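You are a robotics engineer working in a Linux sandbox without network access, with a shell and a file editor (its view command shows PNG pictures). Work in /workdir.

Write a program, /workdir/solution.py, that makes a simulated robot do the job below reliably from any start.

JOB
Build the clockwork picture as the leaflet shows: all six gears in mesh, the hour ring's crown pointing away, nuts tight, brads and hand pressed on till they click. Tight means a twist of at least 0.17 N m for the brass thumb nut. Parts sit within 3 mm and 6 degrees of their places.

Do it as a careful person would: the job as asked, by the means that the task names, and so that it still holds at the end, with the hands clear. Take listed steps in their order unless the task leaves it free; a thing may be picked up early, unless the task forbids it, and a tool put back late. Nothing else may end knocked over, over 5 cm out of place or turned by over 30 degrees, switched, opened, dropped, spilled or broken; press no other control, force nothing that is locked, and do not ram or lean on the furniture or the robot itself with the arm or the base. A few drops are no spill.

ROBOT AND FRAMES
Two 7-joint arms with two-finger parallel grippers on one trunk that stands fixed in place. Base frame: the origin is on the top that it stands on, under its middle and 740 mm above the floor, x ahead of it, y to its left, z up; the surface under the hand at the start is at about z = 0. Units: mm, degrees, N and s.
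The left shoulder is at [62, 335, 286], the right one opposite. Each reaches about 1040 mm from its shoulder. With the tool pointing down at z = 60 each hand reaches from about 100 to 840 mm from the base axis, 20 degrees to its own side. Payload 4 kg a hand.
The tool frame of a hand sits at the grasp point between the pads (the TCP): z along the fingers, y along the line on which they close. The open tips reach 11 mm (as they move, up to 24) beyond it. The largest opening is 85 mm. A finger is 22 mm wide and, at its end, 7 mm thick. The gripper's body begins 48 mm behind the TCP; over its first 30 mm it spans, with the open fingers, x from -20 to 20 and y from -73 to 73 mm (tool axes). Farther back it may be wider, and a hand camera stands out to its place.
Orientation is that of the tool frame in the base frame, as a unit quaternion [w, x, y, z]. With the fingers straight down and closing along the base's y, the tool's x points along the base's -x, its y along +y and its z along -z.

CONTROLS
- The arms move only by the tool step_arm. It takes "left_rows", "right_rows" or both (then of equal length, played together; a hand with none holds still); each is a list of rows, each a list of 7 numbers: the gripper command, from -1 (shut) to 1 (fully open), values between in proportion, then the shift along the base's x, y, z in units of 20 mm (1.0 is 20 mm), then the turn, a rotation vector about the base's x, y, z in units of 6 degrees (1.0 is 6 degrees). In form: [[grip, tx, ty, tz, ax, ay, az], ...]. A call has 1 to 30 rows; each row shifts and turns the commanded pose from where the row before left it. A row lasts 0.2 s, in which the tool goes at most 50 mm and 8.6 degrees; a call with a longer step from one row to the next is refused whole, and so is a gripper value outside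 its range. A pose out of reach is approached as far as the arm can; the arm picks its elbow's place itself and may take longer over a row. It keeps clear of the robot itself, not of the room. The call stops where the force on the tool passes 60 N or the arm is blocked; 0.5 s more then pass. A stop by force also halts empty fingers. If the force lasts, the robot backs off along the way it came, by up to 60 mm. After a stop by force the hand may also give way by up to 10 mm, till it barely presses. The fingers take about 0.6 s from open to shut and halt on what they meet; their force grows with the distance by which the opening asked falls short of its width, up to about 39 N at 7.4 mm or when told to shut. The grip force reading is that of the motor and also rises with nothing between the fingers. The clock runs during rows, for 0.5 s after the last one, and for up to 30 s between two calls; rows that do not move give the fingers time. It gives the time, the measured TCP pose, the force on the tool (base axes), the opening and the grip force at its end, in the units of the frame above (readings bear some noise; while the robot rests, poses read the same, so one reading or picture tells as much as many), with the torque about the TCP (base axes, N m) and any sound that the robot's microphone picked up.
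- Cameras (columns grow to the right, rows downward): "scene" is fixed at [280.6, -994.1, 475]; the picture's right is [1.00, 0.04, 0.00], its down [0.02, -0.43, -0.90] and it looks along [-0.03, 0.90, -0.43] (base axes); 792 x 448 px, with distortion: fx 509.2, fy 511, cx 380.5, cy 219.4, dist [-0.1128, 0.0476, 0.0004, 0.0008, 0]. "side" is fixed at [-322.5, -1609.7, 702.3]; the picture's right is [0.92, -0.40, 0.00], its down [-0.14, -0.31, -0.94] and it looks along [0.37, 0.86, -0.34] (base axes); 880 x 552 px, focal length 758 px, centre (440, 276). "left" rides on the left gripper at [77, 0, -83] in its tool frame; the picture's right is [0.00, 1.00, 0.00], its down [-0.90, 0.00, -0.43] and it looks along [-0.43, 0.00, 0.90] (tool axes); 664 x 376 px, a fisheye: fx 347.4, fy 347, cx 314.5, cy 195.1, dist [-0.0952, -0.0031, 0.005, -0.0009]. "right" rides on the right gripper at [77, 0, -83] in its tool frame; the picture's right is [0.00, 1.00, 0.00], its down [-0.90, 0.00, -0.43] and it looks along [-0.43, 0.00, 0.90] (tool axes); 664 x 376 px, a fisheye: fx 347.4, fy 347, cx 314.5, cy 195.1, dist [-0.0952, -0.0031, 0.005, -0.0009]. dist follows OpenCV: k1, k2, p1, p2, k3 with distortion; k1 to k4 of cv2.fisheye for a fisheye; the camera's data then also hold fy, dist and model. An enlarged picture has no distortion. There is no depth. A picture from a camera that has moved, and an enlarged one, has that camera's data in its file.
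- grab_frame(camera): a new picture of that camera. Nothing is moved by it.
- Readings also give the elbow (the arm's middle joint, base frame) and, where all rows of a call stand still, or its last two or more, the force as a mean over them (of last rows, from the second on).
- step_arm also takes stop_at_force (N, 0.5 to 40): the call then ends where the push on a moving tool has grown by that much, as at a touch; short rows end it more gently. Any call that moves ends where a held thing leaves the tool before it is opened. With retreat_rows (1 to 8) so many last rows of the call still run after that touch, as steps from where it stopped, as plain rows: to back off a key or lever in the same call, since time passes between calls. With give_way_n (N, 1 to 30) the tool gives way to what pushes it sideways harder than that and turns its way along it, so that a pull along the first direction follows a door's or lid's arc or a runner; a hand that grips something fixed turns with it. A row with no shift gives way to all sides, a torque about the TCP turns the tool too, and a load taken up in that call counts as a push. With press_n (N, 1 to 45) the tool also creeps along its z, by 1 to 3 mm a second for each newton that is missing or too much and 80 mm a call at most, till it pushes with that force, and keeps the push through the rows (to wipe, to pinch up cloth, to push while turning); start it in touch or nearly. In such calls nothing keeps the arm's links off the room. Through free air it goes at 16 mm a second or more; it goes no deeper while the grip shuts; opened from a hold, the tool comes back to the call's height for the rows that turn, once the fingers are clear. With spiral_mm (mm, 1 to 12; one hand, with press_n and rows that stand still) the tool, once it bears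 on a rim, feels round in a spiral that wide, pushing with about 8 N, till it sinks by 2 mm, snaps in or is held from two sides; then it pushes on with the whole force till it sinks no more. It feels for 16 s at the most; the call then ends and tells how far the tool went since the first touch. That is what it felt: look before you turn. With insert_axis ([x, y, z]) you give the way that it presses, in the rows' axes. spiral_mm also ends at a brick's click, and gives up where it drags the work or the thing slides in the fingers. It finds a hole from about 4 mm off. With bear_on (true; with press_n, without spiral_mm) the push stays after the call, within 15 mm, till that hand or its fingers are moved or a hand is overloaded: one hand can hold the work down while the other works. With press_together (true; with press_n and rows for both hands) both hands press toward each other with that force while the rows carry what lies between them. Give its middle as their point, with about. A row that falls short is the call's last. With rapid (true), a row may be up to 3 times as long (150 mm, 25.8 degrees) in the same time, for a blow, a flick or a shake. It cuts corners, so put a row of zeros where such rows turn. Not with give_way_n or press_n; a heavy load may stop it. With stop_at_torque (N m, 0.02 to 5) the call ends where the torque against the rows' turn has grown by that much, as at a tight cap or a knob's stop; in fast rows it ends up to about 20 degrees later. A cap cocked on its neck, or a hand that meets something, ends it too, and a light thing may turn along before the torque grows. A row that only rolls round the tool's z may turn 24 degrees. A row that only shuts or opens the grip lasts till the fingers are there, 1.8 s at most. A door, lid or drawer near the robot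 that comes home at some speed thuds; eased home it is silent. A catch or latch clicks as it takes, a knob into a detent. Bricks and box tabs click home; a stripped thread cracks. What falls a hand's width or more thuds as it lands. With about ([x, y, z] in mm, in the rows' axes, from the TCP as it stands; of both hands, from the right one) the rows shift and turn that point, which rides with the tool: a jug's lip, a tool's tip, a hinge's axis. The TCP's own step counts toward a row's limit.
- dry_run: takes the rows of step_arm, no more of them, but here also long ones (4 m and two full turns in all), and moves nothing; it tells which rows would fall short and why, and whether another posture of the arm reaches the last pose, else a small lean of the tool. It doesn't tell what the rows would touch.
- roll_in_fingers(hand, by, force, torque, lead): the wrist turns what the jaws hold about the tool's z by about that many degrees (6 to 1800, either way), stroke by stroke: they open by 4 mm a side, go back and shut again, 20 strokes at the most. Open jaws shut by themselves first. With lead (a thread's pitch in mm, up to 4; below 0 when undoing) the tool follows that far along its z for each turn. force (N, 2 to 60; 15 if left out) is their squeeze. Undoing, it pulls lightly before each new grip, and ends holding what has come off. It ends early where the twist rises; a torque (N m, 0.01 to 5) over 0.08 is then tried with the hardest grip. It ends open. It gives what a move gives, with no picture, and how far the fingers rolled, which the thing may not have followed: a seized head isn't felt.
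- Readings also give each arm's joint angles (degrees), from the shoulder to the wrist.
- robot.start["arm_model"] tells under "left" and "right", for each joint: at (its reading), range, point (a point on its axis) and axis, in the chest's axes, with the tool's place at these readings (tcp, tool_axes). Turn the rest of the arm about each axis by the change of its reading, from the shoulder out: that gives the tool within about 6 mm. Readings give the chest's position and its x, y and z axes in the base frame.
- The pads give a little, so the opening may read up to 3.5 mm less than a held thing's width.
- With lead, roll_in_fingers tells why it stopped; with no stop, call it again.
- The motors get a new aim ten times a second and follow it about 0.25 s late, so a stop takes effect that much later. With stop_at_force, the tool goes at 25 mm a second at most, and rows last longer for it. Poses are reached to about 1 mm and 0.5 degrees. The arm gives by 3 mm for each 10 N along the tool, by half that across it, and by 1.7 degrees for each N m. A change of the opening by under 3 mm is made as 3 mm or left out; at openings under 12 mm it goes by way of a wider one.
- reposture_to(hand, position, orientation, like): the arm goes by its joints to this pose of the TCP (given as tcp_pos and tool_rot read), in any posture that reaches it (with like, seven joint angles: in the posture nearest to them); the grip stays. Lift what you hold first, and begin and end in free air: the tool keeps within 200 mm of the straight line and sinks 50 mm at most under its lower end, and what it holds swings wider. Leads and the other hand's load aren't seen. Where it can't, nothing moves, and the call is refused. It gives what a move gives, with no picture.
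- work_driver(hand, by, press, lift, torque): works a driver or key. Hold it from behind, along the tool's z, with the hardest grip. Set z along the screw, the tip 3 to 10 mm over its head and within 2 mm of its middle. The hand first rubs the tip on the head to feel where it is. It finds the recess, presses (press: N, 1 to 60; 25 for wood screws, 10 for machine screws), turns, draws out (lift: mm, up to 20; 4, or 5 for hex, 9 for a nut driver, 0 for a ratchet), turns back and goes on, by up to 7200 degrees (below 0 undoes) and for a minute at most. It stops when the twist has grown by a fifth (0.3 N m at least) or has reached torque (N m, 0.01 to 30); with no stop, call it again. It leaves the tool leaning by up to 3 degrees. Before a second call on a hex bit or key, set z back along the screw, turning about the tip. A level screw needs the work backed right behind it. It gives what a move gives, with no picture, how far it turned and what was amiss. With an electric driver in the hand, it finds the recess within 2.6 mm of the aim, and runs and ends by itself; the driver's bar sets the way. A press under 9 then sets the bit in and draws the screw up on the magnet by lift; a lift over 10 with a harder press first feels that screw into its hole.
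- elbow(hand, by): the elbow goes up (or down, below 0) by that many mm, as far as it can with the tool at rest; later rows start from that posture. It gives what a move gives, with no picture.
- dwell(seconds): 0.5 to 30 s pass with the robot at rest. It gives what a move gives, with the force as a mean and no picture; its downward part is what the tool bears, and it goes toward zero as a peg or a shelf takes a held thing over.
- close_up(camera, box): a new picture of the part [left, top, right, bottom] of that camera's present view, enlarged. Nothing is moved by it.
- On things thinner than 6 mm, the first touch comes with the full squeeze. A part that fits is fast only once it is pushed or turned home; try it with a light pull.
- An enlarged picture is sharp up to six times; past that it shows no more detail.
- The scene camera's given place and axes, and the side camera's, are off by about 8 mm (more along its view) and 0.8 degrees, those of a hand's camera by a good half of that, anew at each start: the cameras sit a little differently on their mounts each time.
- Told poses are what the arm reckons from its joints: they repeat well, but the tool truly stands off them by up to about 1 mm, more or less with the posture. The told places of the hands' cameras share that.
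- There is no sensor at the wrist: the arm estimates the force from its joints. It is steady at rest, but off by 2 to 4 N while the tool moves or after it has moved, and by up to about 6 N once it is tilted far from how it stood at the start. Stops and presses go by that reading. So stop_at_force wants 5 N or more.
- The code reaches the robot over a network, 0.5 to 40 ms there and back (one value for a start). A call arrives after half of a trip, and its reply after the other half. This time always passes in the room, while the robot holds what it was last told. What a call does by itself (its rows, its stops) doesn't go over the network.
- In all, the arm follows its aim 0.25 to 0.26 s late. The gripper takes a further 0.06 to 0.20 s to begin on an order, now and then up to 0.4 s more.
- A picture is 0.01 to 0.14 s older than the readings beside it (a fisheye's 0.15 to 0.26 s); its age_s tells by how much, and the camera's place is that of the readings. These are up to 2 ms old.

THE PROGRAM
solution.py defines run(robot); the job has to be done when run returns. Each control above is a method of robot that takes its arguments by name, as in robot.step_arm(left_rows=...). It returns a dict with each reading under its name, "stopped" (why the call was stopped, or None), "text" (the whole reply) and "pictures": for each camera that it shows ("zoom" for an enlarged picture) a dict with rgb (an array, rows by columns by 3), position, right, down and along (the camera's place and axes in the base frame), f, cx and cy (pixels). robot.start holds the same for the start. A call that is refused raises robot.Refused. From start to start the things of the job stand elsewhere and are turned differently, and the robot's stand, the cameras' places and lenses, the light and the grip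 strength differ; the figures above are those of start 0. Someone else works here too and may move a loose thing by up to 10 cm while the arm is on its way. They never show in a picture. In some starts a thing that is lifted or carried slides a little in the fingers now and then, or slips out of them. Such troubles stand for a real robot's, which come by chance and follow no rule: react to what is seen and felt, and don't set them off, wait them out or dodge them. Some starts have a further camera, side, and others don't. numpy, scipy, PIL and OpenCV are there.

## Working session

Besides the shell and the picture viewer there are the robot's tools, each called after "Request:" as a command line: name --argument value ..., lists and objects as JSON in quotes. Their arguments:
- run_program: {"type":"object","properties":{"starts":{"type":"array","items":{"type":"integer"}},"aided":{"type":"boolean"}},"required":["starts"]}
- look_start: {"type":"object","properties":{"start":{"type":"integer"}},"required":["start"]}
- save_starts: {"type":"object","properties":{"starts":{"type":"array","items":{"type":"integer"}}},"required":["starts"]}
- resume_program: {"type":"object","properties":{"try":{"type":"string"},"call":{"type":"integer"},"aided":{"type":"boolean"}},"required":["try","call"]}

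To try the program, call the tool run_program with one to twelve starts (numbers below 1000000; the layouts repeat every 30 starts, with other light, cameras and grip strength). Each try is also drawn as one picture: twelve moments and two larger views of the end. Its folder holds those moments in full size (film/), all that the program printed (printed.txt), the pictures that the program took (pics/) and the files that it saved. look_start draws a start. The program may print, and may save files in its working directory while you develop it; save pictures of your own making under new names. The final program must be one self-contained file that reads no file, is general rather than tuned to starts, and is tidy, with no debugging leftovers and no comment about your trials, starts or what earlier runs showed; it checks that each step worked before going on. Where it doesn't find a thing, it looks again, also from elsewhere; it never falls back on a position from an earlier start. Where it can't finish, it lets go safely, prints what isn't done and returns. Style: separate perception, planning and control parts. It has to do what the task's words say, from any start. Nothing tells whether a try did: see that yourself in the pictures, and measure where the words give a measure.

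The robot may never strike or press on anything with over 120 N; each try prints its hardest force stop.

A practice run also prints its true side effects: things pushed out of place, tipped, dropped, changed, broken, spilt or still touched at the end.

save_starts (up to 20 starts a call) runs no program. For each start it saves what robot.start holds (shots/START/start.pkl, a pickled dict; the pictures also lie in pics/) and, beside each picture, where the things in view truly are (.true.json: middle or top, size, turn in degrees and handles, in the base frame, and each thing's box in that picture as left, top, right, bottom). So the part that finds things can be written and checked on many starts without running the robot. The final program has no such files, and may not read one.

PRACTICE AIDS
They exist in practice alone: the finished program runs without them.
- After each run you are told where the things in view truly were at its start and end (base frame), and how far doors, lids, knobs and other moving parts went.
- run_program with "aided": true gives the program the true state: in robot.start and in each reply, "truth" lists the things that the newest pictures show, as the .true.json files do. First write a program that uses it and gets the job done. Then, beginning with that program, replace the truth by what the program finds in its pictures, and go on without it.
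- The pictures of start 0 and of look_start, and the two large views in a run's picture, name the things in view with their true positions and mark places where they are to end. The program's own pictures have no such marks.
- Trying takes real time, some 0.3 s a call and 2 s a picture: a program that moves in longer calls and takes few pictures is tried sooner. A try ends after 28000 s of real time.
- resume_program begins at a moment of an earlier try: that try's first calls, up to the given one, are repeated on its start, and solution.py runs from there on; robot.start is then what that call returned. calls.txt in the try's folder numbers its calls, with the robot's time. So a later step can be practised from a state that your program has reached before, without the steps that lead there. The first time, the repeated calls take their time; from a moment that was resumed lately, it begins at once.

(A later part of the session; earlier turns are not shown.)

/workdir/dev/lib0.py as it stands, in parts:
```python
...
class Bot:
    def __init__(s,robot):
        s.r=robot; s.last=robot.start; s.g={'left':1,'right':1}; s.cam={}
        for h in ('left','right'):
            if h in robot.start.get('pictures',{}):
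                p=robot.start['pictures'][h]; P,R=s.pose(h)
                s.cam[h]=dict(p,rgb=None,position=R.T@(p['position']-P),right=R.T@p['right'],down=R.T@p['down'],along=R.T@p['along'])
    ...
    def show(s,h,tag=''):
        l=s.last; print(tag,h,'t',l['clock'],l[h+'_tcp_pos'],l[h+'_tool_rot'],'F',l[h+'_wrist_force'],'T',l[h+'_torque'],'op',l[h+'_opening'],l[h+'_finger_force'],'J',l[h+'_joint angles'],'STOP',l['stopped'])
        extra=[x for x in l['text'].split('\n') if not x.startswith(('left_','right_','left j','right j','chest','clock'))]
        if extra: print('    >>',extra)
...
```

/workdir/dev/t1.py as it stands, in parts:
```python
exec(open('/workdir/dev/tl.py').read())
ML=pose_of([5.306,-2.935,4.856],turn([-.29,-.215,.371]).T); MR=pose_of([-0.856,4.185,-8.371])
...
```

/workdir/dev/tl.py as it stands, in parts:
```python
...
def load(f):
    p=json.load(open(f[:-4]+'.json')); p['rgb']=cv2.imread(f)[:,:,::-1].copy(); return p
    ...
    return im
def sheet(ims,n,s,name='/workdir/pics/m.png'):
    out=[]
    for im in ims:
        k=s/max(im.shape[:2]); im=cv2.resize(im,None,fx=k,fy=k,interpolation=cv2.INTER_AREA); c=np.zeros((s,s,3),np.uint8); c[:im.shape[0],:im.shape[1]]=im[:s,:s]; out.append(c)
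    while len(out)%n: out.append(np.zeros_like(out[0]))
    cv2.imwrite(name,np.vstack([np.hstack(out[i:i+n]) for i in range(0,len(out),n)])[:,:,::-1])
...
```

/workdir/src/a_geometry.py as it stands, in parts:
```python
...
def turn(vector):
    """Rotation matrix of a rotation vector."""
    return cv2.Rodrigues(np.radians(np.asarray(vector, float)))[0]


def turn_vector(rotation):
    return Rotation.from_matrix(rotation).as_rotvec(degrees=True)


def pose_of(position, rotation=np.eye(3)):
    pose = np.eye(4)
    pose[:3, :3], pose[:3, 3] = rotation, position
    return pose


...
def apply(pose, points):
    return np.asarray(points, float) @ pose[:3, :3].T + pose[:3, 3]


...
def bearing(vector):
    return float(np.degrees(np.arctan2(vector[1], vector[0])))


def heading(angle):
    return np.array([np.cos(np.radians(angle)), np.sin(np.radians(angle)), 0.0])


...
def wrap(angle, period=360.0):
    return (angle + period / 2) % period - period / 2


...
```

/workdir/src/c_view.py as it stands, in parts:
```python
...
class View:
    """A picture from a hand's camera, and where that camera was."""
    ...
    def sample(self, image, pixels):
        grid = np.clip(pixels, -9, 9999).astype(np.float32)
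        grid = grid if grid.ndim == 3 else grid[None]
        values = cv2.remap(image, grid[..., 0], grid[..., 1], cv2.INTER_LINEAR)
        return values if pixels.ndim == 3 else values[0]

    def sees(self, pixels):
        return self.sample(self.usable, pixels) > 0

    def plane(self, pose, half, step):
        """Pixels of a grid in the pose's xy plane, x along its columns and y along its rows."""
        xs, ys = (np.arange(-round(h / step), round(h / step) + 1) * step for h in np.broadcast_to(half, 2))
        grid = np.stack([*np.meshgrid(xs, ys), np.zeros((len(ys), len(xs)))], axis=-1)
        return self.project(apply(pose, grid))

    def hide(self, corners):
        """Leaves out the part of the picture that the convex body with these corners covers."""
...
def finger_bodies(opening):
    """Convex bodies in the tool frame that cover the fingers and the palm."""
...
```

View /workdir/start0/pics/000_scene.png

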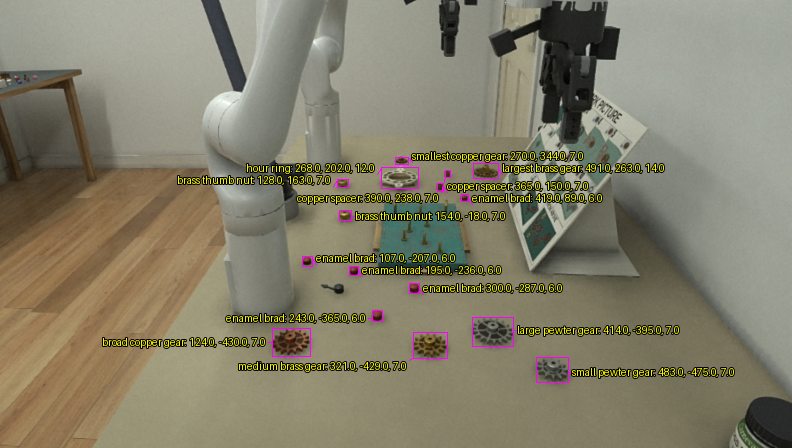

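View /workdir/start0/pics/000_left.png

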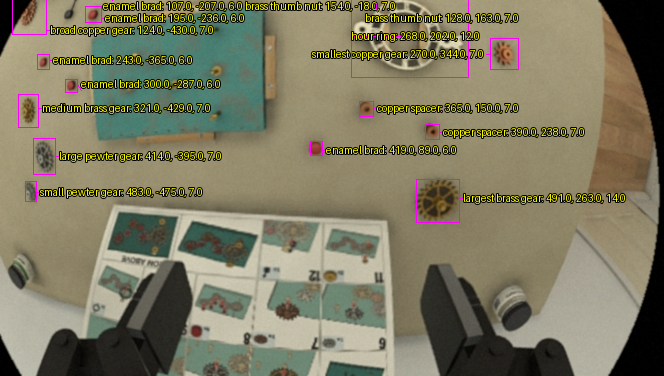

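```bash
cd /workdir && python3 - <<'E'
exec(open('dev/tl.py').read())
ims=[]
for s in range(10):
    im=load(f'shots/{s}/pics/000_scene.png')['rgb']; im=cv2.resize(im,(600,340),interpolation=cv2.INTER_AREA); cv2.putText(im,str(s),(5,25),0,1,(255,0,0),2); ims.append(im)
ims+= [np.zeros_like(ims[0])]*2
cv2.imwrite('pics/m.png',np.vstack([np.hstack(ims[i:i+3]) for i in range(0,12,3)])[:,:,::-1])
E
```

```text
(no output)
```

View /workdir/pics/m.png

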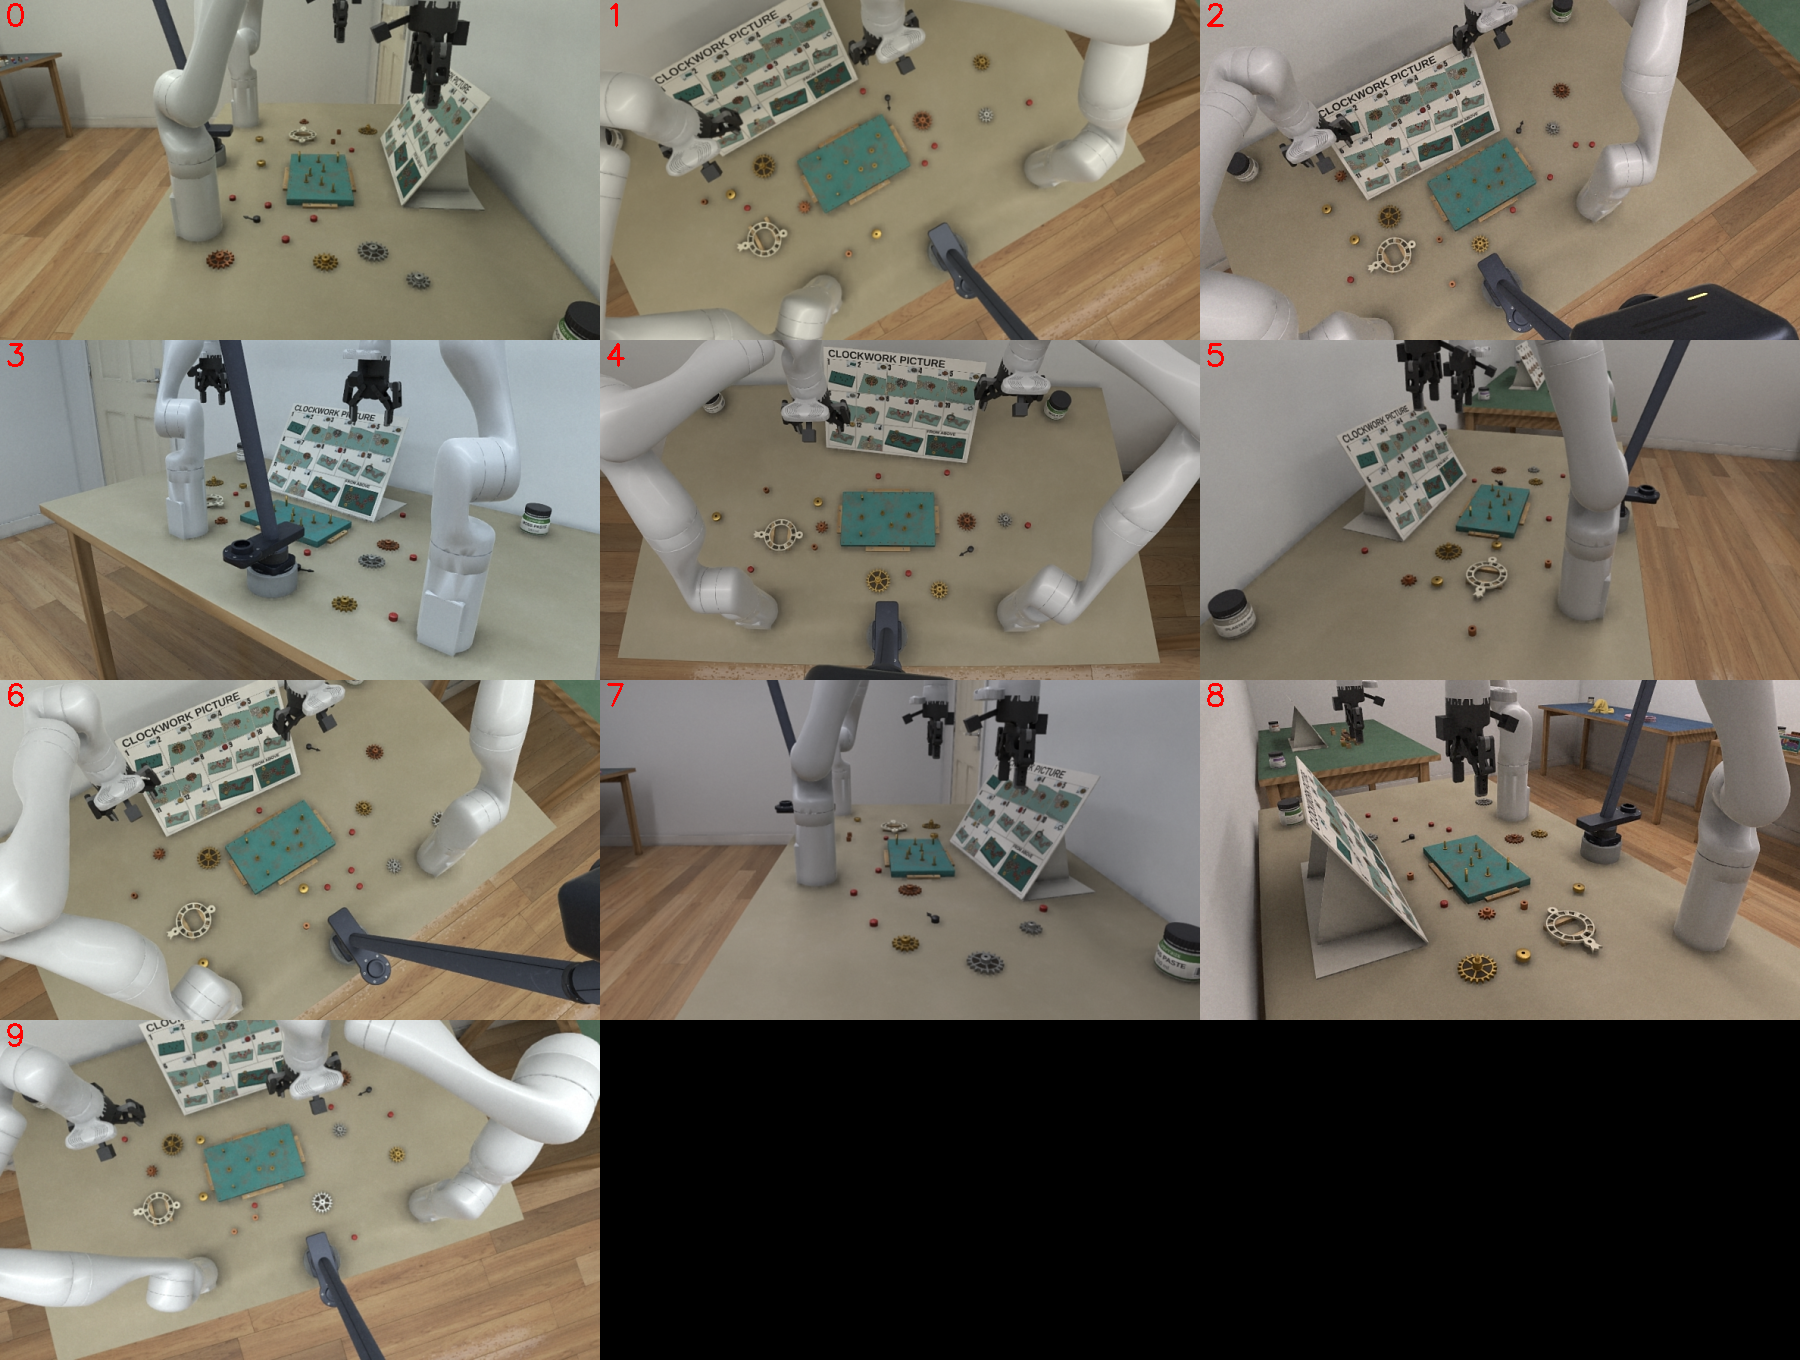

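```bash
cd /workdir && cat > src/e_reach.py <<'E'

# ======================================================================== planning

WRIST = 310.0                # from the TCP back to the wrist's centre
STRETCH = (247.0, 712.0)     # how near to and how far from its shoulder the wrist gets
TWIST_LIMIT = 152.0          # how far the last joint may turn from its middle
DOWN = np.diag([-1.0, 1.0, -1.0])


def tool_axes(yaw, tilt=0.0):
    """Fingers down, the camera looking towards yaw, the wrist leaning by tilt to the camera's side."""
    return turn(UP * yaw) @ DOWN @ turn([0, -tilt, 0])


class Reach:
    """One arm with its elbow up. A stance is the wrist's bearing, distance and height, the twist and the tilt."""

    def __init__(self, start, side):
        points = start["arm_model"][side]["point"]
        self.shoulder = np.array(start["chest position"]) + [points[0][0], points[0][1], points[1][2]]
        self.sign = 1.0 if side == "left" else -1.0

    def stance(self, pose):
        wrist = apply(pose, [0, 0, -WRIST]) - self.shoulder
        yaw = bearing(pose[:, 1]) - 90
        tilt = np.degrees(np.arctan2(pose[:3, 2] @ heading(yaw), -pose[2, 2]))
        return np.array([bearing(wrist), np.hypot(*wrist[:2]), wrist[2], wrap(yaw - bearing(wrist) - 180), tilt])

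    def pose(self, stance):
        angle, distance, height, twist, tilt = stance
        axes = tool_axes(angle + 180 + twist, tilt)
        return pose_of(self.shoulder + heading(angle) * distance + UP * height + axes[:, 2] * WRIST, axes)

    def aloft(self, outwards, distance, height, twist=0.0):
        """An upright pose, its bearing and twist counted towards the arm's own side."""
        return self.pose([self.sign * outwards, distance, height + WRIST - self.shoulder[2], self.sign * twist, 0])

    def margin(self, pose):
        """How far the pose lies within reach; a degree counts as a mm."""
        angle, distance, height, twist, _ = self.stance(pose)
        stretch = np.hypot(distance, height)
        return min(stretch - STRETCH[0], STRETCH[1] - stretch, TWIST_LIMIT - abs(twist), 135 - abs(angle),
                   distance - 170)

    def joints(self, pose):
        """Roughly the joint angles of this pose."""
        angle, _, _, twist, _ = self.stance(pose)
        return [-self.sign * angle, 15.0, 0.0, 95.0, 0.0, 70.0, -self.sign * twist]

    def sweep(self, start, goal):
        """Poses that swing round the shoulder from start to goal."""
        first, last = self.stance(start), self.stance(goal)
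        count = 1 + int(max(np.abs(last - first) * [0.5, 0.04, 0.04, 0.2, 0.3]))
        return [self.pose(first + (last - first) * k / count) for k in range(1, count)] + [goal]
E
cat > src/g_control.py <<'E'

# ======================================================================== control

ROW_SHIFT, ROW_TURN, CALL_ROWS = 20.0, 6.0, 30
FULL_OPENING = 85.0


class Setback(Exception):
    """Something did not go as planned, and may be tried anew."""


class Arm:
    """Moves one arm and takes pictures with its camera."""

    def __init__(self, robot, side):
        self.robot, self.side = robot, side
        self.reach = Reach(robot.start, side)
        self.reading = robot.start
        self.aim, self.rests = self.pose, 1
        self.jaws = 1.0
        self.mount = np.eye(4)
        self.wide = None

    @property
    def pose(self):
        w, x, y, z = self.reading[self.side + "_tool_rot"]
        return pose_of(self.reading[self.side + "_tcp_pos"], Rotation.from_quat([x, y, z, w]).as_matrix())

    @property
    def opening(self):
        return self.reading[self.side + "_opening"]

    def heard(self, *sounds):
        return any(sound in str(self.reading.get("heard", "")) for sound in sounds)

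    def note(self, reading, as_aimed=False):
        """Keeps the commanded pose in step with the readings, averaging out their scatter."""
        self.reading = reading
        self.rests = min(self.rests + 1, 6) if as_aimed and self.miss() < 3 else 1
        shift, spin = difference(self.aim, self.pose)
        self.aim = pose_of(self.aim[:3, 3] + shift / self.rests, turn(spin / self.rests) @ self.aim[:3, :3])
        return reading["stopped"]

    def miss(self):
        return max(np.linalg.norm(part) for part in difference(self.aim, self.pose))

    def play(self, steps, **options):
        """Sends steps of shift and turn; returns why they were stopped, if they were."""
        for first in range(0, len(steps), CALL_ROWS):
            rows = []
            for shift, spin in steps[first:first + CALL_ROWS]:
                rows.append([self.jaws, *(shift / ROW_SHIFT).tolist(), *(spin / ROW_TURN).tolist()])
                self.aim = pose_of(self.aim[:3, 3] + shift, turn(spin) @ self.aim[:3, :3])
            reading = self.robot.step_arm(**{self.side + "_rows": rows}, **options)
            if self.note(reading, not reading["stopped"] and "press_n" not in options):
                return reading["stopped"]
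        return None

    def follow(self, poses, pace=40.0, **options):
        """Goes through these poses, at most pace mm to a row."""
        steps, here = [], self.aim
        for pose in poses:
            shift, spin = difference(here, pose)
            count = 1 + int(max(np.linalg.norm(shift) / pace, np.linalg.norm(spin) / 8))
            steps, here = steps + [(shift / count, spin / count)] * count, pose
        return self.play(merged(steps, pace) + still(2), **options)

    def go(self, poses, pace=40.0):
        """Follows poses in free air and checks that it got there."""
        stopped = self.follow(poses, pace)
        if stopped or max(np.linalg.norm(part) for part in difference(poses[-1], self.pose)) > 4:
            raise Setback(f"the {self.side} arm did not get there: {stopped or 'out of reach'}")

    def set_jaws(self, opening):
        self.jaws = float(np.clip(2 * opening / FULL_OPENING - 1, -1, 1))

    def grip(self, opening):
        self.set_jaws(opening)
        self.play(still(1))

    def reposture(self, pose):
        x, y, z, w = Rotation.from_matrix(pose[:3, :3]).as_quat().tolist()
        self.note(self.robot.reposture_to(hand=self.side, position=pose[:3, 3].tolist(), orientation=[w, x, y, z],
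                                          like=self.reach.joints(pose)))

    def view(self, reading, name):
        self.reading = reading
        view = View(reading["pictures"][name], self.mount)
        for body in finger_bodies(self.opening):
            view.hide(apply(self.pose, body))
        return view

    def look(self):
        self.wide = self.view(self.robot.grab_frame(camera=self.side), self.side)
        return self.wide


def difference(start, goal):
    return goal[:3, 3] - start[:3, 3], turn_vector(goal[:3, :3] @ start[:3, :3].T)


def still(count):
    return [(np.zeros(3), np.zeros(3))] * count


def merged(steps, pace):
    """Joins neighbouring steps as long as they fit into one row."""
    joined = steps[:1]
    for shift, spin in steps[1:]:
        both = (joined[-1][0] + shift, turn_vector(turn(spin) @ turn(joined[-1][1])))
        if np.linalg.norm(both[0]) <= pace and np.linalg.norm(both[1]) <= 8:
            joined[-1] = both
        else:
            joined.append((shift, spin))
    return joined
E
cat > solution.py <<'E'
exec(open('/workdir/dev/tl.py').read())
import pickle
def run(robot):
    arms=[Arm(robot,s) for s in ('left','right')]
    log=[]
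    for a in arms:
        p=a.pose; p[2,3]=max(p[2,3],360); a.set_jaws(0); a.go([p])
    for a in arms:
        a.reposture(a.reach.aloft(70,400,340)); print(a.side,a.reading[a.side+'_joint angles'],a.reading['clock'])
    for a in arms:
        for st in [(60,450,330,0),(15,470,330,10),(-35,450,330,0),(-30,320,330,140),(20,330,330,140),(45,330,330,-140)]:
            a.go(a.reach.sweep(a.aim,a.reach.aloft(*st)))
            r=robot.grab_frame(camera=a.side); print(a.side,st,r[a.side+'_joint angles'],r['clock'])
            log.append((a.side,st,a.pose,a.opening,r['pictures'][a.side],r.get('truth')))
        a.go(a.reach.sweep(a.aim,a.reach.aloft(70,400,340)))
    pickle.dump(log,open('log.pkl','wb'))
E
```

```text
(no output)
```

Request:
run_program --starts '[6]' --aided true

```text
start 6: the program crashed; ended at 21 s after 6 calls; force stops 0; side effects: none; picture: runs/009_start6/film.png
truly, at the start (base frame, mm): largest brass gear middle [393.0, 180.0, 14.0], turned 87.0 degrees; large pewter gear middle [130.0, -422.0, 7.0], turned -96.0 degrees; smallest copper gear middle [478.0, 289.0, 7.0], turned 115.0 degrees; medium brass gear middle [284.0, -259.0, 7.0], turned -104.0 degrees; small pewter gear middle [102.0, -225.0, 7.0], turned 19.0 degrees; broad copper gear middle [415.0, -400.0, 7.0], turned -42.0 degrees; copper spacer middle [97.0, 62.0, 7.0], turned -79.0 degrees; copper spacer middle [407.0, 397.0, 7.0], turned -131.0 degrees; hour ring middle [265.0, 302.0, 12.0], turned 0.0 degrees; enamel brad middle [155.0, -121.0, 6.0], turned -3.0 degrees; enamel brad middle [107.0, -113.0, 6.0], turned 136.0 degrees; enamel brad middle [242.0, -187.0, 6.0], turned -6.0 degrees; enamel brad middle [152.0, -41.0, 6.0], turned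 146.0 degrees; enamel brad middle [438.0, -8.0, 6.0], turned -83.0 degrees; brass thumb nut middle [183.0, 14.0, 7.0], turned -132.0 degrees; brass thumb nut middle [159.0, 327.0, 7.0], turned -108.0 degrees
truly, at the end (base frame, mm): largest brass gear middle [393.0, 180.0, 14.0], turned 87.0 degrees; large pewter gear middle [130.0, -422.0, 7.0], turned -96.0 degrees; smallest copper gear middle [478.0, 289.0, 7.0], turned 115.0 degrees; medium brass gear middle [284.0, -259.0, 7.0], turned -104.0 degrees; small pewter gear middle [102.0, -225.0, 7.0], turned 19.0 degrees; broad copper gear middle [415.0, -400.0, 7.0], turned -42.0 degrees; copper spacer middle [97.0, 62.0, 7.0], turned -79.0 degrees; copper spacer middle [407.0, 397.0, 7.0], turned -131.0 degrees; hour ring middle [265.0, 302.0, 12.0], turned 0.0 degrees; enamel brad middle [155.0, -121.0, 6.0], turned -3.0 degrees; enamel brad middle [107.0, -113.0, 6.0], turned 136.0 degrees; enamel brad middle [242.0, -187.0, 6.0], turned -6.0 degrees; enamel brad middle [152.0, -41.0, 6.0], turned 146.0 degrees; enamel brad middle [438.0, -8.0, 6.0], turned -83.0 degrees; brass thumb nut middle [183.0, 14.0, 7.0], turned -132.0 degrees; brass thumb nut middle [159.0, 327.0, 7.0], turned -108.0 degrees
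left [-67.4, 12.1, 3.6, 86.7, -0.9, 81.2, 1.0] 12.0
right [-67.1, 12.2, 4.1, 86.6, -1.0, 81.2, 1.1] 19.9
Traceback (most recent call last):
  File "solution.py", line 13, in run
    r=robot.grab_frame(camera=a.side); print(a.side,st,r[a.side+'_joint angles'],r['clock'])
                                                       ~^^^^^^^^^^^^^^^^^^^^^^^^
KeyError: 'left_joint angles'
```

```bash
cd /workdir && sed -i 's/        self.reading = reading\n        view/        view/' src/g_control.py && python3 - <<'E'
s=open('src/g_control.py').read()
s=s.replace("""        self.reading = reading
        view = View""","""        view = View""")
open('src/g_control.py','w').write(s)
s=open('solution.py').read()
s=s.replace("r[a.side+'_joint angles'],r['clock'])","a.reading[a.side+'_joint angles'],a.reading['clock'],list(r) if not log else '')")
open('solution.py','w').write(s)
E
```

```text
(no output)
```

Request:
run_program --starts '[6]' --aided true

```text
start 6: the program ran to its end; ended at 94 s after 32 calls; force stops 0; side effects: none; picture: runs/010_start6/film.png
truly, at the start (base frame, mm): largest brass gear middle [393.0, 180.0, 14.0], turned 87.0 degrees; large pewter gear middle [130.0, -422.0, 7.0], turned -96.0 degrees; smallest copper gear middle [478.0, 289.0, 7.0], turned 115.0 degrees; medium brass gear middle [284.0, -259.0, 7.0], turned -104.0 degrees; small pewter gear middle [102.0, -225.0, 7.0], turned 19.0 degrees; broad copper gear middle [415.0, -400.0, 7.0], turned -42.0 degrees; copper spacer middle [97.0, 62.0, 7.0], turned -79.0 degrees; copper spacer middle [407.0, 397.0, 7.0], turned -131.0 degrees; hour ring middle [265.0, 302.0, 12.0], turned 0.0 degrees; enamel brad middle [155.0, -121.0, 6.0], turned -3.0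 degrees; enamel brad middle [107.0, -113.0, 6.0], turned 136.0 degrees; enamel brad middle [242.0, -187.0, 6.0], turned -6.0 degrees; enamel brad middle [152.0, -41.0, 6.0], turned 146.0 degrees; enamel brad middle [438.0, -8.0, 6.0], turned -83.0 degrees; brass thumb nut middle [183.0, 14.0, 7.0], turned -132.0 degrees; brass thumb nut middle [159.0, 327.0, 7.0], turned -108.0 degrees
truly, at the end (base frame, mm): largest brass gear middle [393.0, 180.0, 14.0], turned 87.0 degrees; large pewter gear middle [130.0, -422.0, 7.0], turned -96.0 degrees; smallest copper gear middle [478.0, 289.0, 7.0], turned 115.0 degrees; medium brass gear middle [284.0, -259.0, 7.0], turned -104.0 degrees; small pewter gear middle [102.0, -225.0, 7.0], turned 19.0 degrees; broad copper gear middle [415.0, -400.0, 7.0], turned -42.0 degrees; copper spacer middle [97.0, 62.0, 7.0], turned -79.0 degrees; copper spacer middle [407.0, 397.0, 7.0], turned -131.0 degrees; hour ring middle [265.0, 302.0, 12.0], turned 0.0 degrees; enamel brad middle [155.0, -121.0, 6.0], turned -3.0 degrees; enamel brad middle [107.0, -113.0, 6.0], turned 136.0 degrees; enamel brad middle [242.0, -187.0, 6.0], turned -6.0 degrees; enamel brad middle [152.0, -41.0, 6.0], turned 146.0 degrees; enamel brad middle [438.0, -8.0, 6.0], turned -83.0 degrees; brass thumb nut middle [183.0, 14.0, 7.0], turned -132.0 degrees; brass thumb nut middle [159.0, 327.0, 7.0], turned -108.0 degrees
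left [-67.4, 12.3, 3.7, 86.5, -0.9, 81.4, 1.0] 11.5
right [-67.5, 12.3, 3.7, 86.4, -0.9, 81.5, 1.2] 19.4
left (60, 450, 330, 0) [-60.0, 19.0, 0.2, 79.0, 0.0, 81.7, 0.1] 20.9 ['stopped', 'text', 'taken', 'truth', 'pictures']
left (15, 470, 330, 10) [-26.0, 23.2, -17.4, 74.0, 7.0, 83.8, -16.0] 24.3 
left (-35, 450, 330, 0) [11.2, 23.4, -36.7, 77.5, 13.8, 83.8, -12.3] 27.8 
left (-30, 320, 330, 140) [16.2, 2.0, -14.3, 100.3, 0.7, 77.4, -140.5] 34.4 
left (20, 330, 330, 140) [-10.0, 2.7, 11.0, 99.5, -0.6, 77.8, -138.9] 37.2 
left (45, 330, 330, -140) [-31.9, 2.6, 14.2, 99.6, -0.8, 77.7, 141.0] 49.9 
right (60, 450, 330, 0) [-61.6, 19.2, -2.2, 79.0, 0.8, 81.8, -0.5] 58.0 
right (15, 470, 330, 10) [-26.2, 23.3, -17.6, 74.0, 7.0, 83.8, -15.8] 61.3 
right (-35, 450, 330, 0) [10.9, 23.2, -37.0, 78.0, 13.9, 83.3, -12.5] 64.9 
right (-30, 320, 330, 140) [15.9, 2.2, -14.6, 100.3, 0.7, 77.5, -140.7] 71.5 
right (20, 330, 330, 140) [-10.3, 3.0, 10.7, 99.3, -0.7, 78.0, -138.8] 74.2 
right (45, 330, 330, -140) [-31.9, 2.8, 14.2, 99.6, -0.8, 77.6, 140.7] 86.9
```

```bash
cd /workdir && python3 - <<'E'
exec(open('dev/tl.py').read())
import pickle
log=pickle.load(open('runs/010_start6/log.pkl','rb'))
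ims=[]
for side,st,pose,op,p,t in log:
    im=p['rgb'].copy(); cv2.putText(im,side+str(st),(5,20),0,0.6,(255,0,0),2); ims.append(im)
cv2.imwrite('pics/m.png',np.vstack([np.hstack(ims[i:i+3]) for i in range(0,12,3)])[:,:,::-1])
E
```

```text
(no output)
```

View /workdir/pics/m.png

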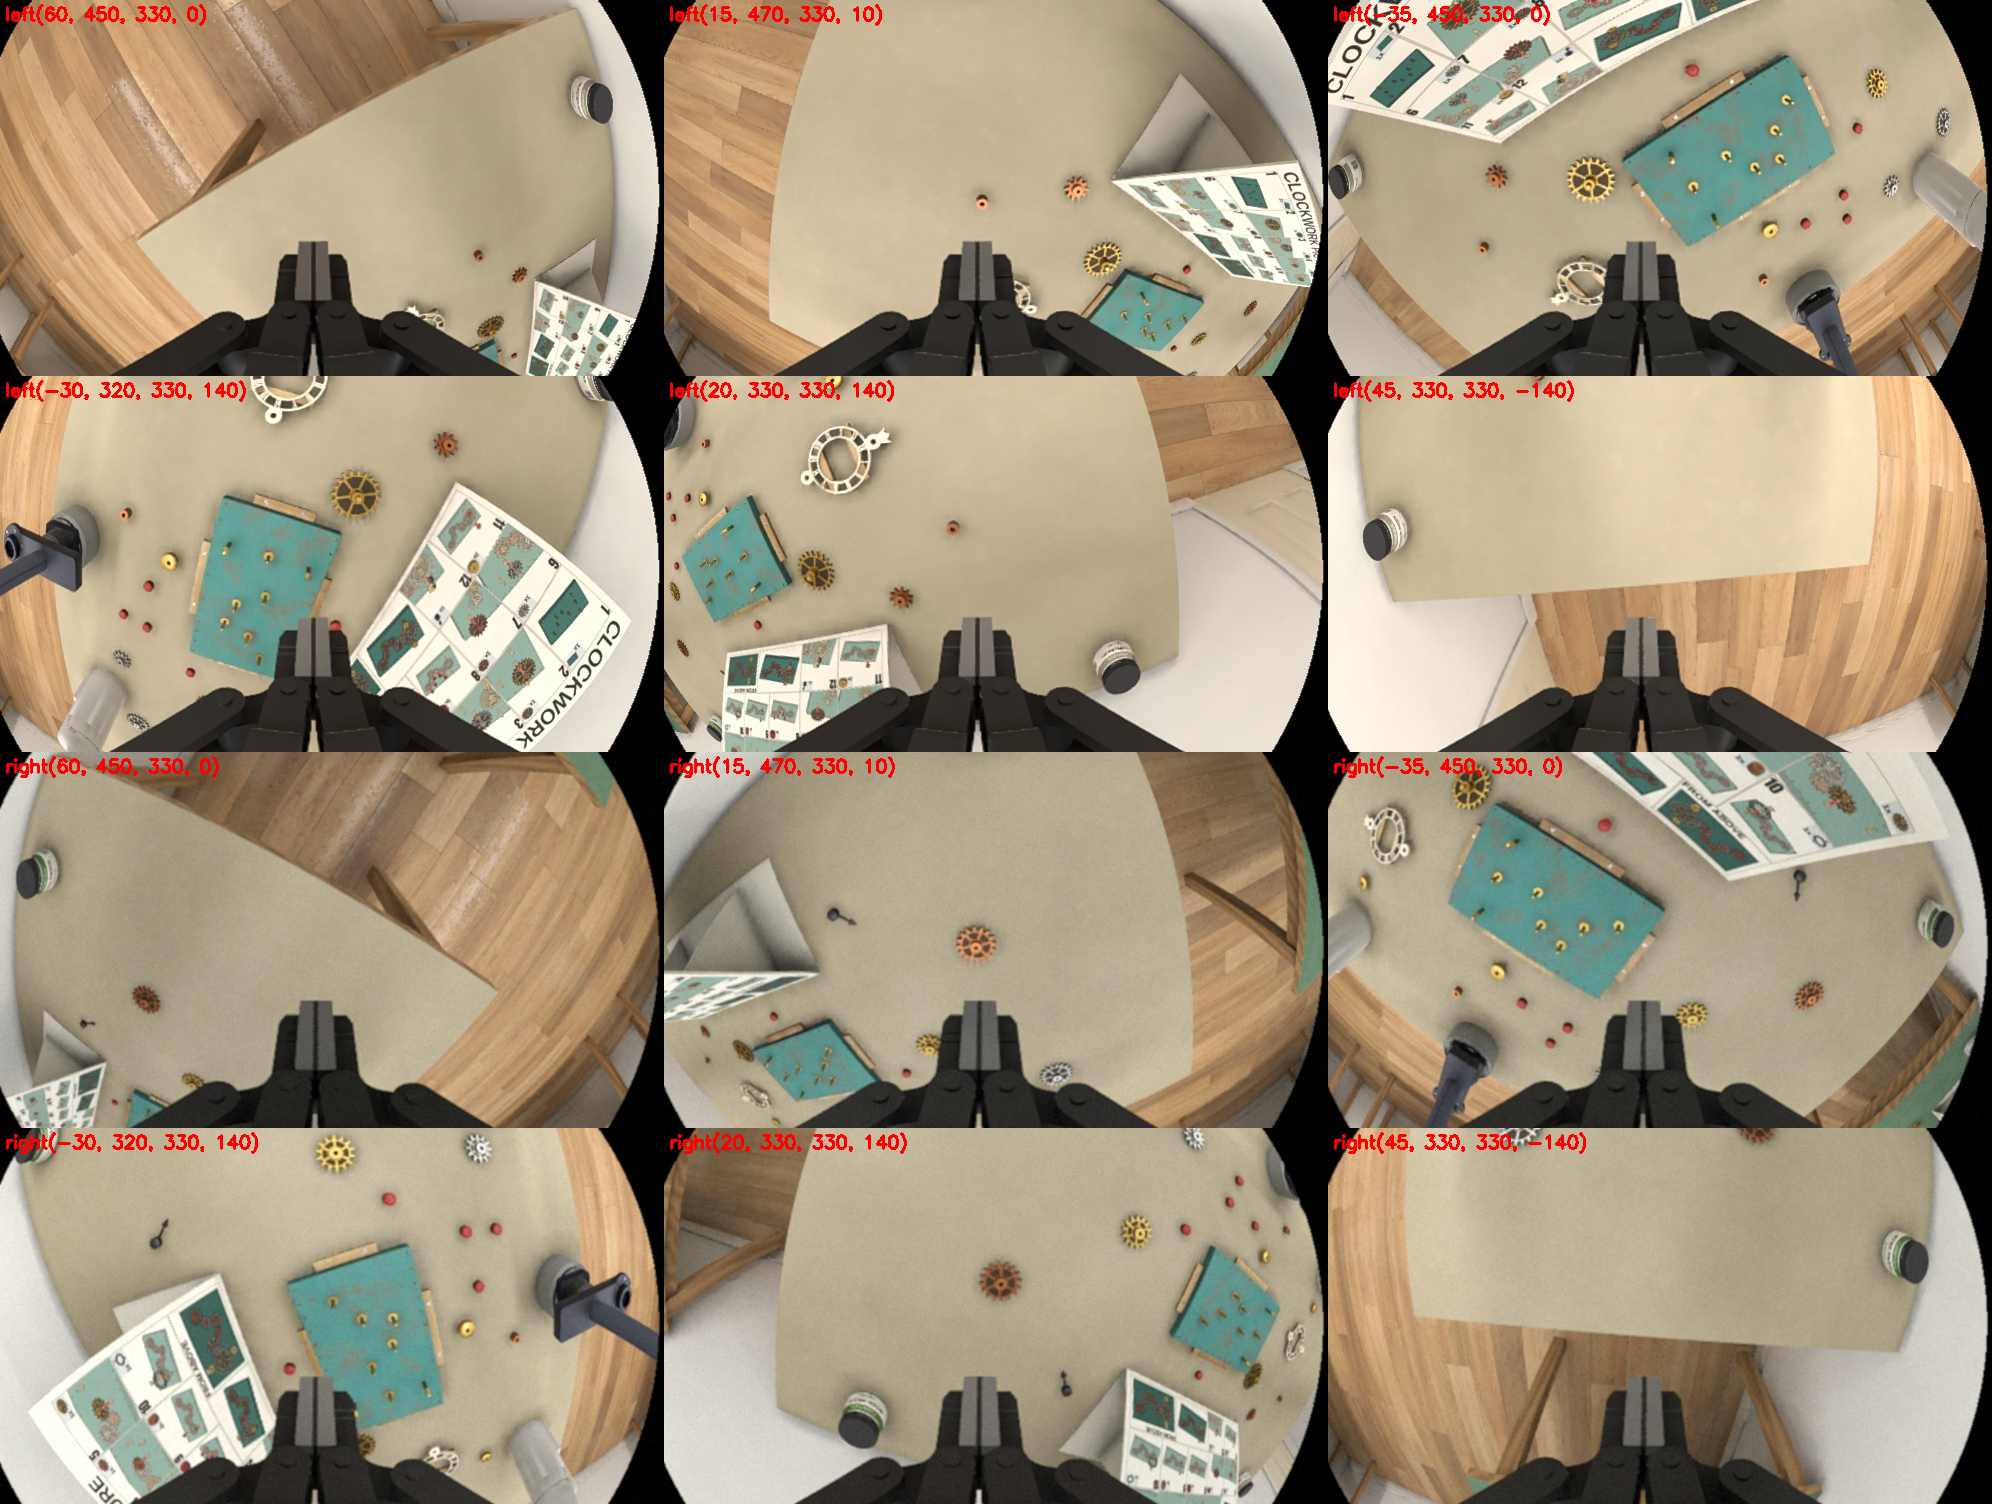

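```bash
cd /workdir && cat > dev/leaf.py <<'E'
exec(open('dev/tl.py').read())
import pickle
log=pickle.load(open('runs/010_start6/log.pkl','rb'))
V=[]
for side,st,pose,op,p,t in log:
    v=View(p,np.eye(4))
    for b in finger_bodies(op): v.hide(apply(pose,b))
    V.append(v)
def face(x,y,yaw,lean):
    # columns: to the reader's right (-y), rows: downwards
    R=turn(UP*yaw); up=R@[np.sin(np.radians(lean)),0,np.cos(np.radians(lean))]; right=R@[0,-1,0]
    return pose_of(np.array([x,y,0])+up*150,np.c_[right,-up,np.cross(right,-up)])
def cost(q,show=False):
    F=face(*q); ims=[];ms=[]
    for i in (1,2,3,4,8,9,10):
        px=V[i].plane(F,(220,170),1 if show else 3); im=V[i].sample(cv2.GaussianBlur(V[i].tone,(0,0),0.5 if show else 1.5),px); m=V[i].sees(px)
        ims.append(im if not show else V[i].sample(V[i].rgb,px)); ms.append(m)
    if show: return ims
    g=[(a[...,0]-a[...,0][m].mean())/a[...,0][m].std() for a,m in zip(ims,ms)]
    c=0;n=0; inner=np.zeros_like(ms[0]); inner[12:-10,18:-18]=1
    for i in range(len(g)):
        for j in range(i):
            m=ms[i]&ms[j]&inner; c+=((g[i]-g[j])[m]**2).sum(); n+=m.sum()
    return c/n
from scipy.optimize import minimize
best=min(((cost(q),q) for q in itertools.product(range(450,530,12),[50],range(-15,16,5),[25,32,39])))
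print(best); r=minimize(cost,best[1],method='Nelder-Mead',options=dict(initial_simplex=np.array(best[1])+np.vstack([np.zeros(4),np.diag([5,0.01,2,2])]))); print(r.x,r.fun)
ims=cost(r.x,True); sheet(ims[:6],3,660)
E
python3 dev/leaf.py
```

```text
(np.float64(0.8968403943298121), (474, 50, -5, 32))
[477.13  50.01  -4.42  31.69] 0.8705633721418964
```

View /workdir/pics/m.png

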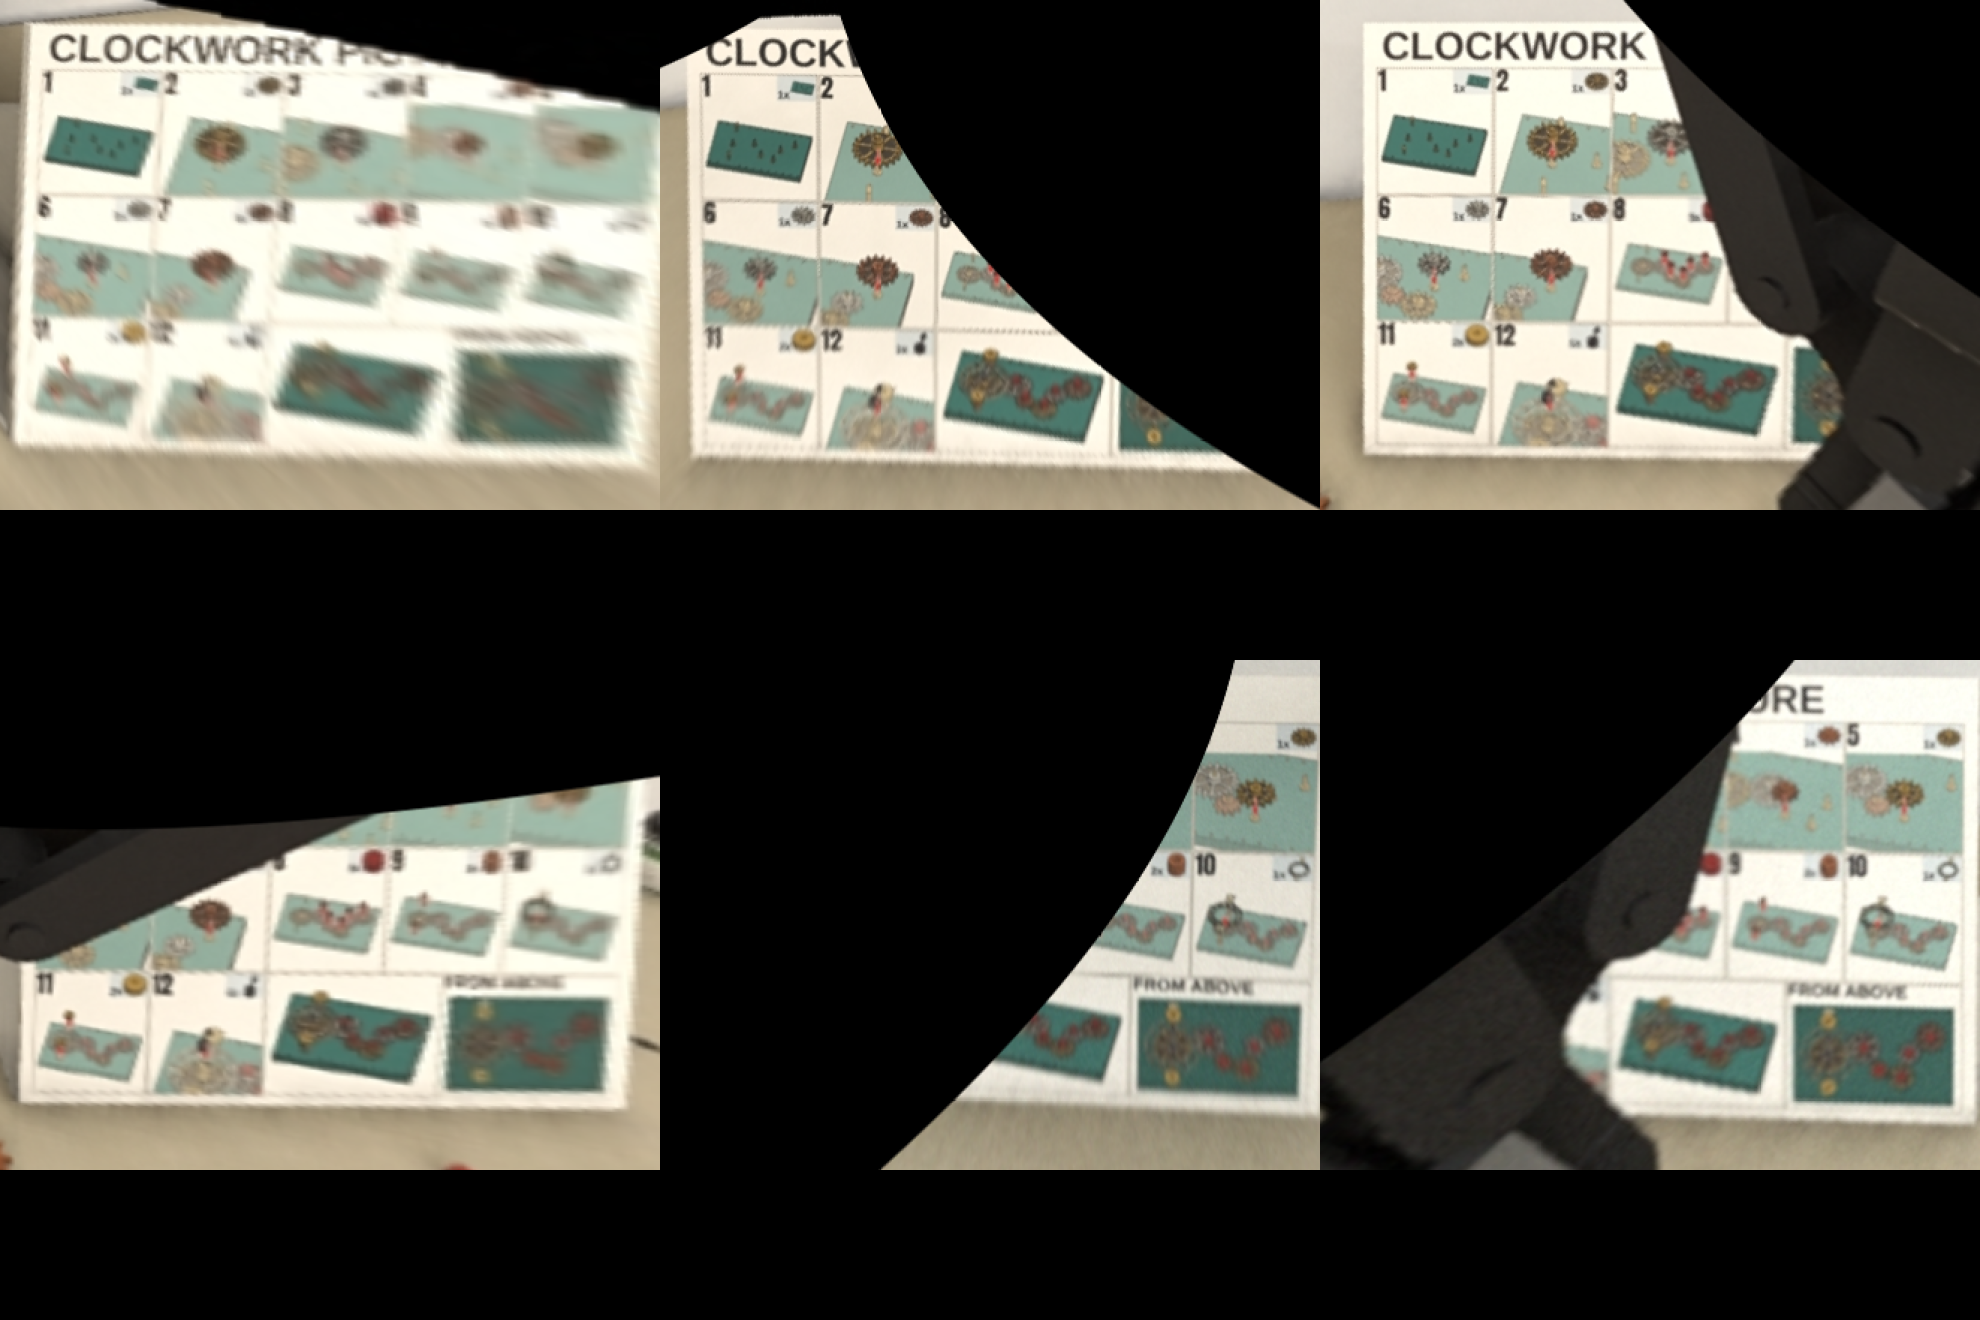

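```bash
cd /workdir && cat dev/ba1.py dev/ba2.py && python3 - <<'E'
exec(open('dev/tl.py').read())
import pickle
log=pickle.load(open('runs/003_start4/log.pkl','rb'))
print(len(log),type(log[0]), [ (type(x), getattr(x,'shape',None)) for x in log[0]] if not isinstance(log[0],dict) else list(log[0]))
E
ls runs/003_start4/pics | head -60 | tr '\n' ' '
```

```text
import sys; sys.path.insert(0,'/workdir/dev')
from ba0 import *
def corr(p,c):
    A=np.array([p['right'],p['down'],p['along']]); U,_,Vt=np.linalg.svd(A); A=U@Vt
    q=dict(p); q['position']=p['position']+A.T@c[:3]; B=Rot.from_rotvec(c[3:6],degrees=True).as_matrix()@A
    q['right'],q['down'],q['along']=B; return q
def blobs(p):
    im=cv2.GaussianBlur(p['rgb'].astype(np.float32),(0,0),0.7)
    t=(im[...,0]-im[...,1])/(im[...,0]+im[...,1]+10)
    m=(t>0.02).astype(np.uint8)
    n,lab,st,ce=cv2.connectedComponentsWithStats(m)
    out=[]
    for i in range(1,n):
        X=onz(p,ce[i],18)[0]; s=p['f']/((X-p['position'])@p['along'])
        a=st[i,4]/s/s
        if 2<a<14 and max(st[i,2:4])<4.5*s and t[lab==i].max()>0.13 and st[i,0]>1 and st[i,1]>1 and st[i,0]+st[i,2]<663 and st[i,1]+st[i,3]<p['rgb'].shape[0]-1: out.append((ce[i],X))
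    return out
if __name__=='__main__':
    obs=[]
    grid=np.array([[sx*72,y,18.] for sx in(-1,1) for y in np.linspace(-120,120,13)])
    for k,l in enumerate(L):
        p=l[3]; B=blobs(p)
        if not B: continue
        X=np.array([b[1] for b in B]); A=np.array([p['right'],p['down'],p['along']])
        G=grid+[315,-1,0]
        best=None
        for dx in np.arange(-10,10.1,1):
            for dy in np.arange(-10,10.1,1):
                d=np.linalg.norm(X[:,None,:2]-G[None,:,:2]-[dx,dy],axis=2); s=np.minimum(d.min(1),3).sum()
                if best is None or s<best[0]: best=(s,d,dx,dy)
        d=best[1]; ok=d.min(1)<4
        print(k,len(B),ok.sum(),best[2:],np.round(p['right'],1))
        for b,j,o in zip(B,d.argmin(1),ok):
            if o: obs.append((k,j,b[0]))
    pickle.dump(obs,open('dev/obs.pkl','wb'))
import sys; sys.path.insert(0,'/workdir/dev')
from ba1 import *
obs=pickle.load(open('dev/obs.pkl','rb'))
ks=sorted({k//3 for k,_,_ in obs})
def model(x,free=True):
    c=x[:6]; bx,by,bz,yaw,hx,sp,pu,pv=x[6:14]
    g=np.array([[sx*hx,y*sp,0] for sx in(-1,1) for y in range(-6,7)])@Rz(yaw).T+[bx,by,bz]
    r=[]
    for k in sorted({o[0] for o in obs}):
        oo=[o for o in obs if o[0]==k]
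        p=corr(L[k][3],c+x[14+6*(k//3):20+6*(k//3)])
        uv=project(p,g[[o[1] for o in oo]])+[pu,pv]
        r.append(((uv-np.array([o[2] for o in oo]))/p['f']*200).ravel())
    e=x[14:].reshape(-1,6)
    return np.concatenate(r),np.array([(bz-18)*10,(sp-20)*100]),(e/[.5,.5,.5,.08,.08,.08]).ravel()*0.08
x0=np.r_[np.zeros(6),316,-12,18,0,74,20.5,0,0,np.zeros(60)]
s=least_squares(lambda x:np.concatenate(model(x)),x0,x_scale='jac')
np.set_printoptions(precision=3,suppress=True,linewidth=150)
print(s.x[:14]); print(s.x[14:].reshape(-1,6)); r=model(s.x)[0]; print(r.std(),np.median(abs(r)))
pickle.dump(s.x,open('dev/x.pkl','wb'))
30 <class 'tuple'> [(<class 'str'>, None), (<class 'str'>, None), (<class 'tuple'>, None), (<class 'dict'>, None)]
000_left.json 000_left.png 000_right.json 000_right.png 000_scene.json 000_scene.png 000_side.json 000_side.png 003_left.json 003_left.png 004_zoom.json 004_zoom.png 005_zoom.json 005_zoom.png 008_left.json 008_left.png 009_zoom.json 009_zoom.png 010_zoom.json 010_zoom.png 012_left.json 012_left.png 013_zoom.json 013_zoom.png 014_zoom.json 014_zoom.png 016_left.json 016_left.png 017_zoom.json 017_zoom.png 018_zoom.json 018_zoom.png 021_left.json 021_left.png 022_zoom.json 022_zoom.png 023_zoom.json 023_zoom.png 025_left.json 025_left.png 026_zoom.json 026_zoom.png 027_zoom.json 027_zoom.png 029_left.json 029_left.png 030_zoom.json 030_zoom.png 031_zoom.json 031_zoom.png 034_left.json 034_left.png 035_zoom.json 035_zoom.png 036_zoom.json 036_zoom.png 038_left.json 038_left.png 039_zoom.json 039_zoom.png 
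```

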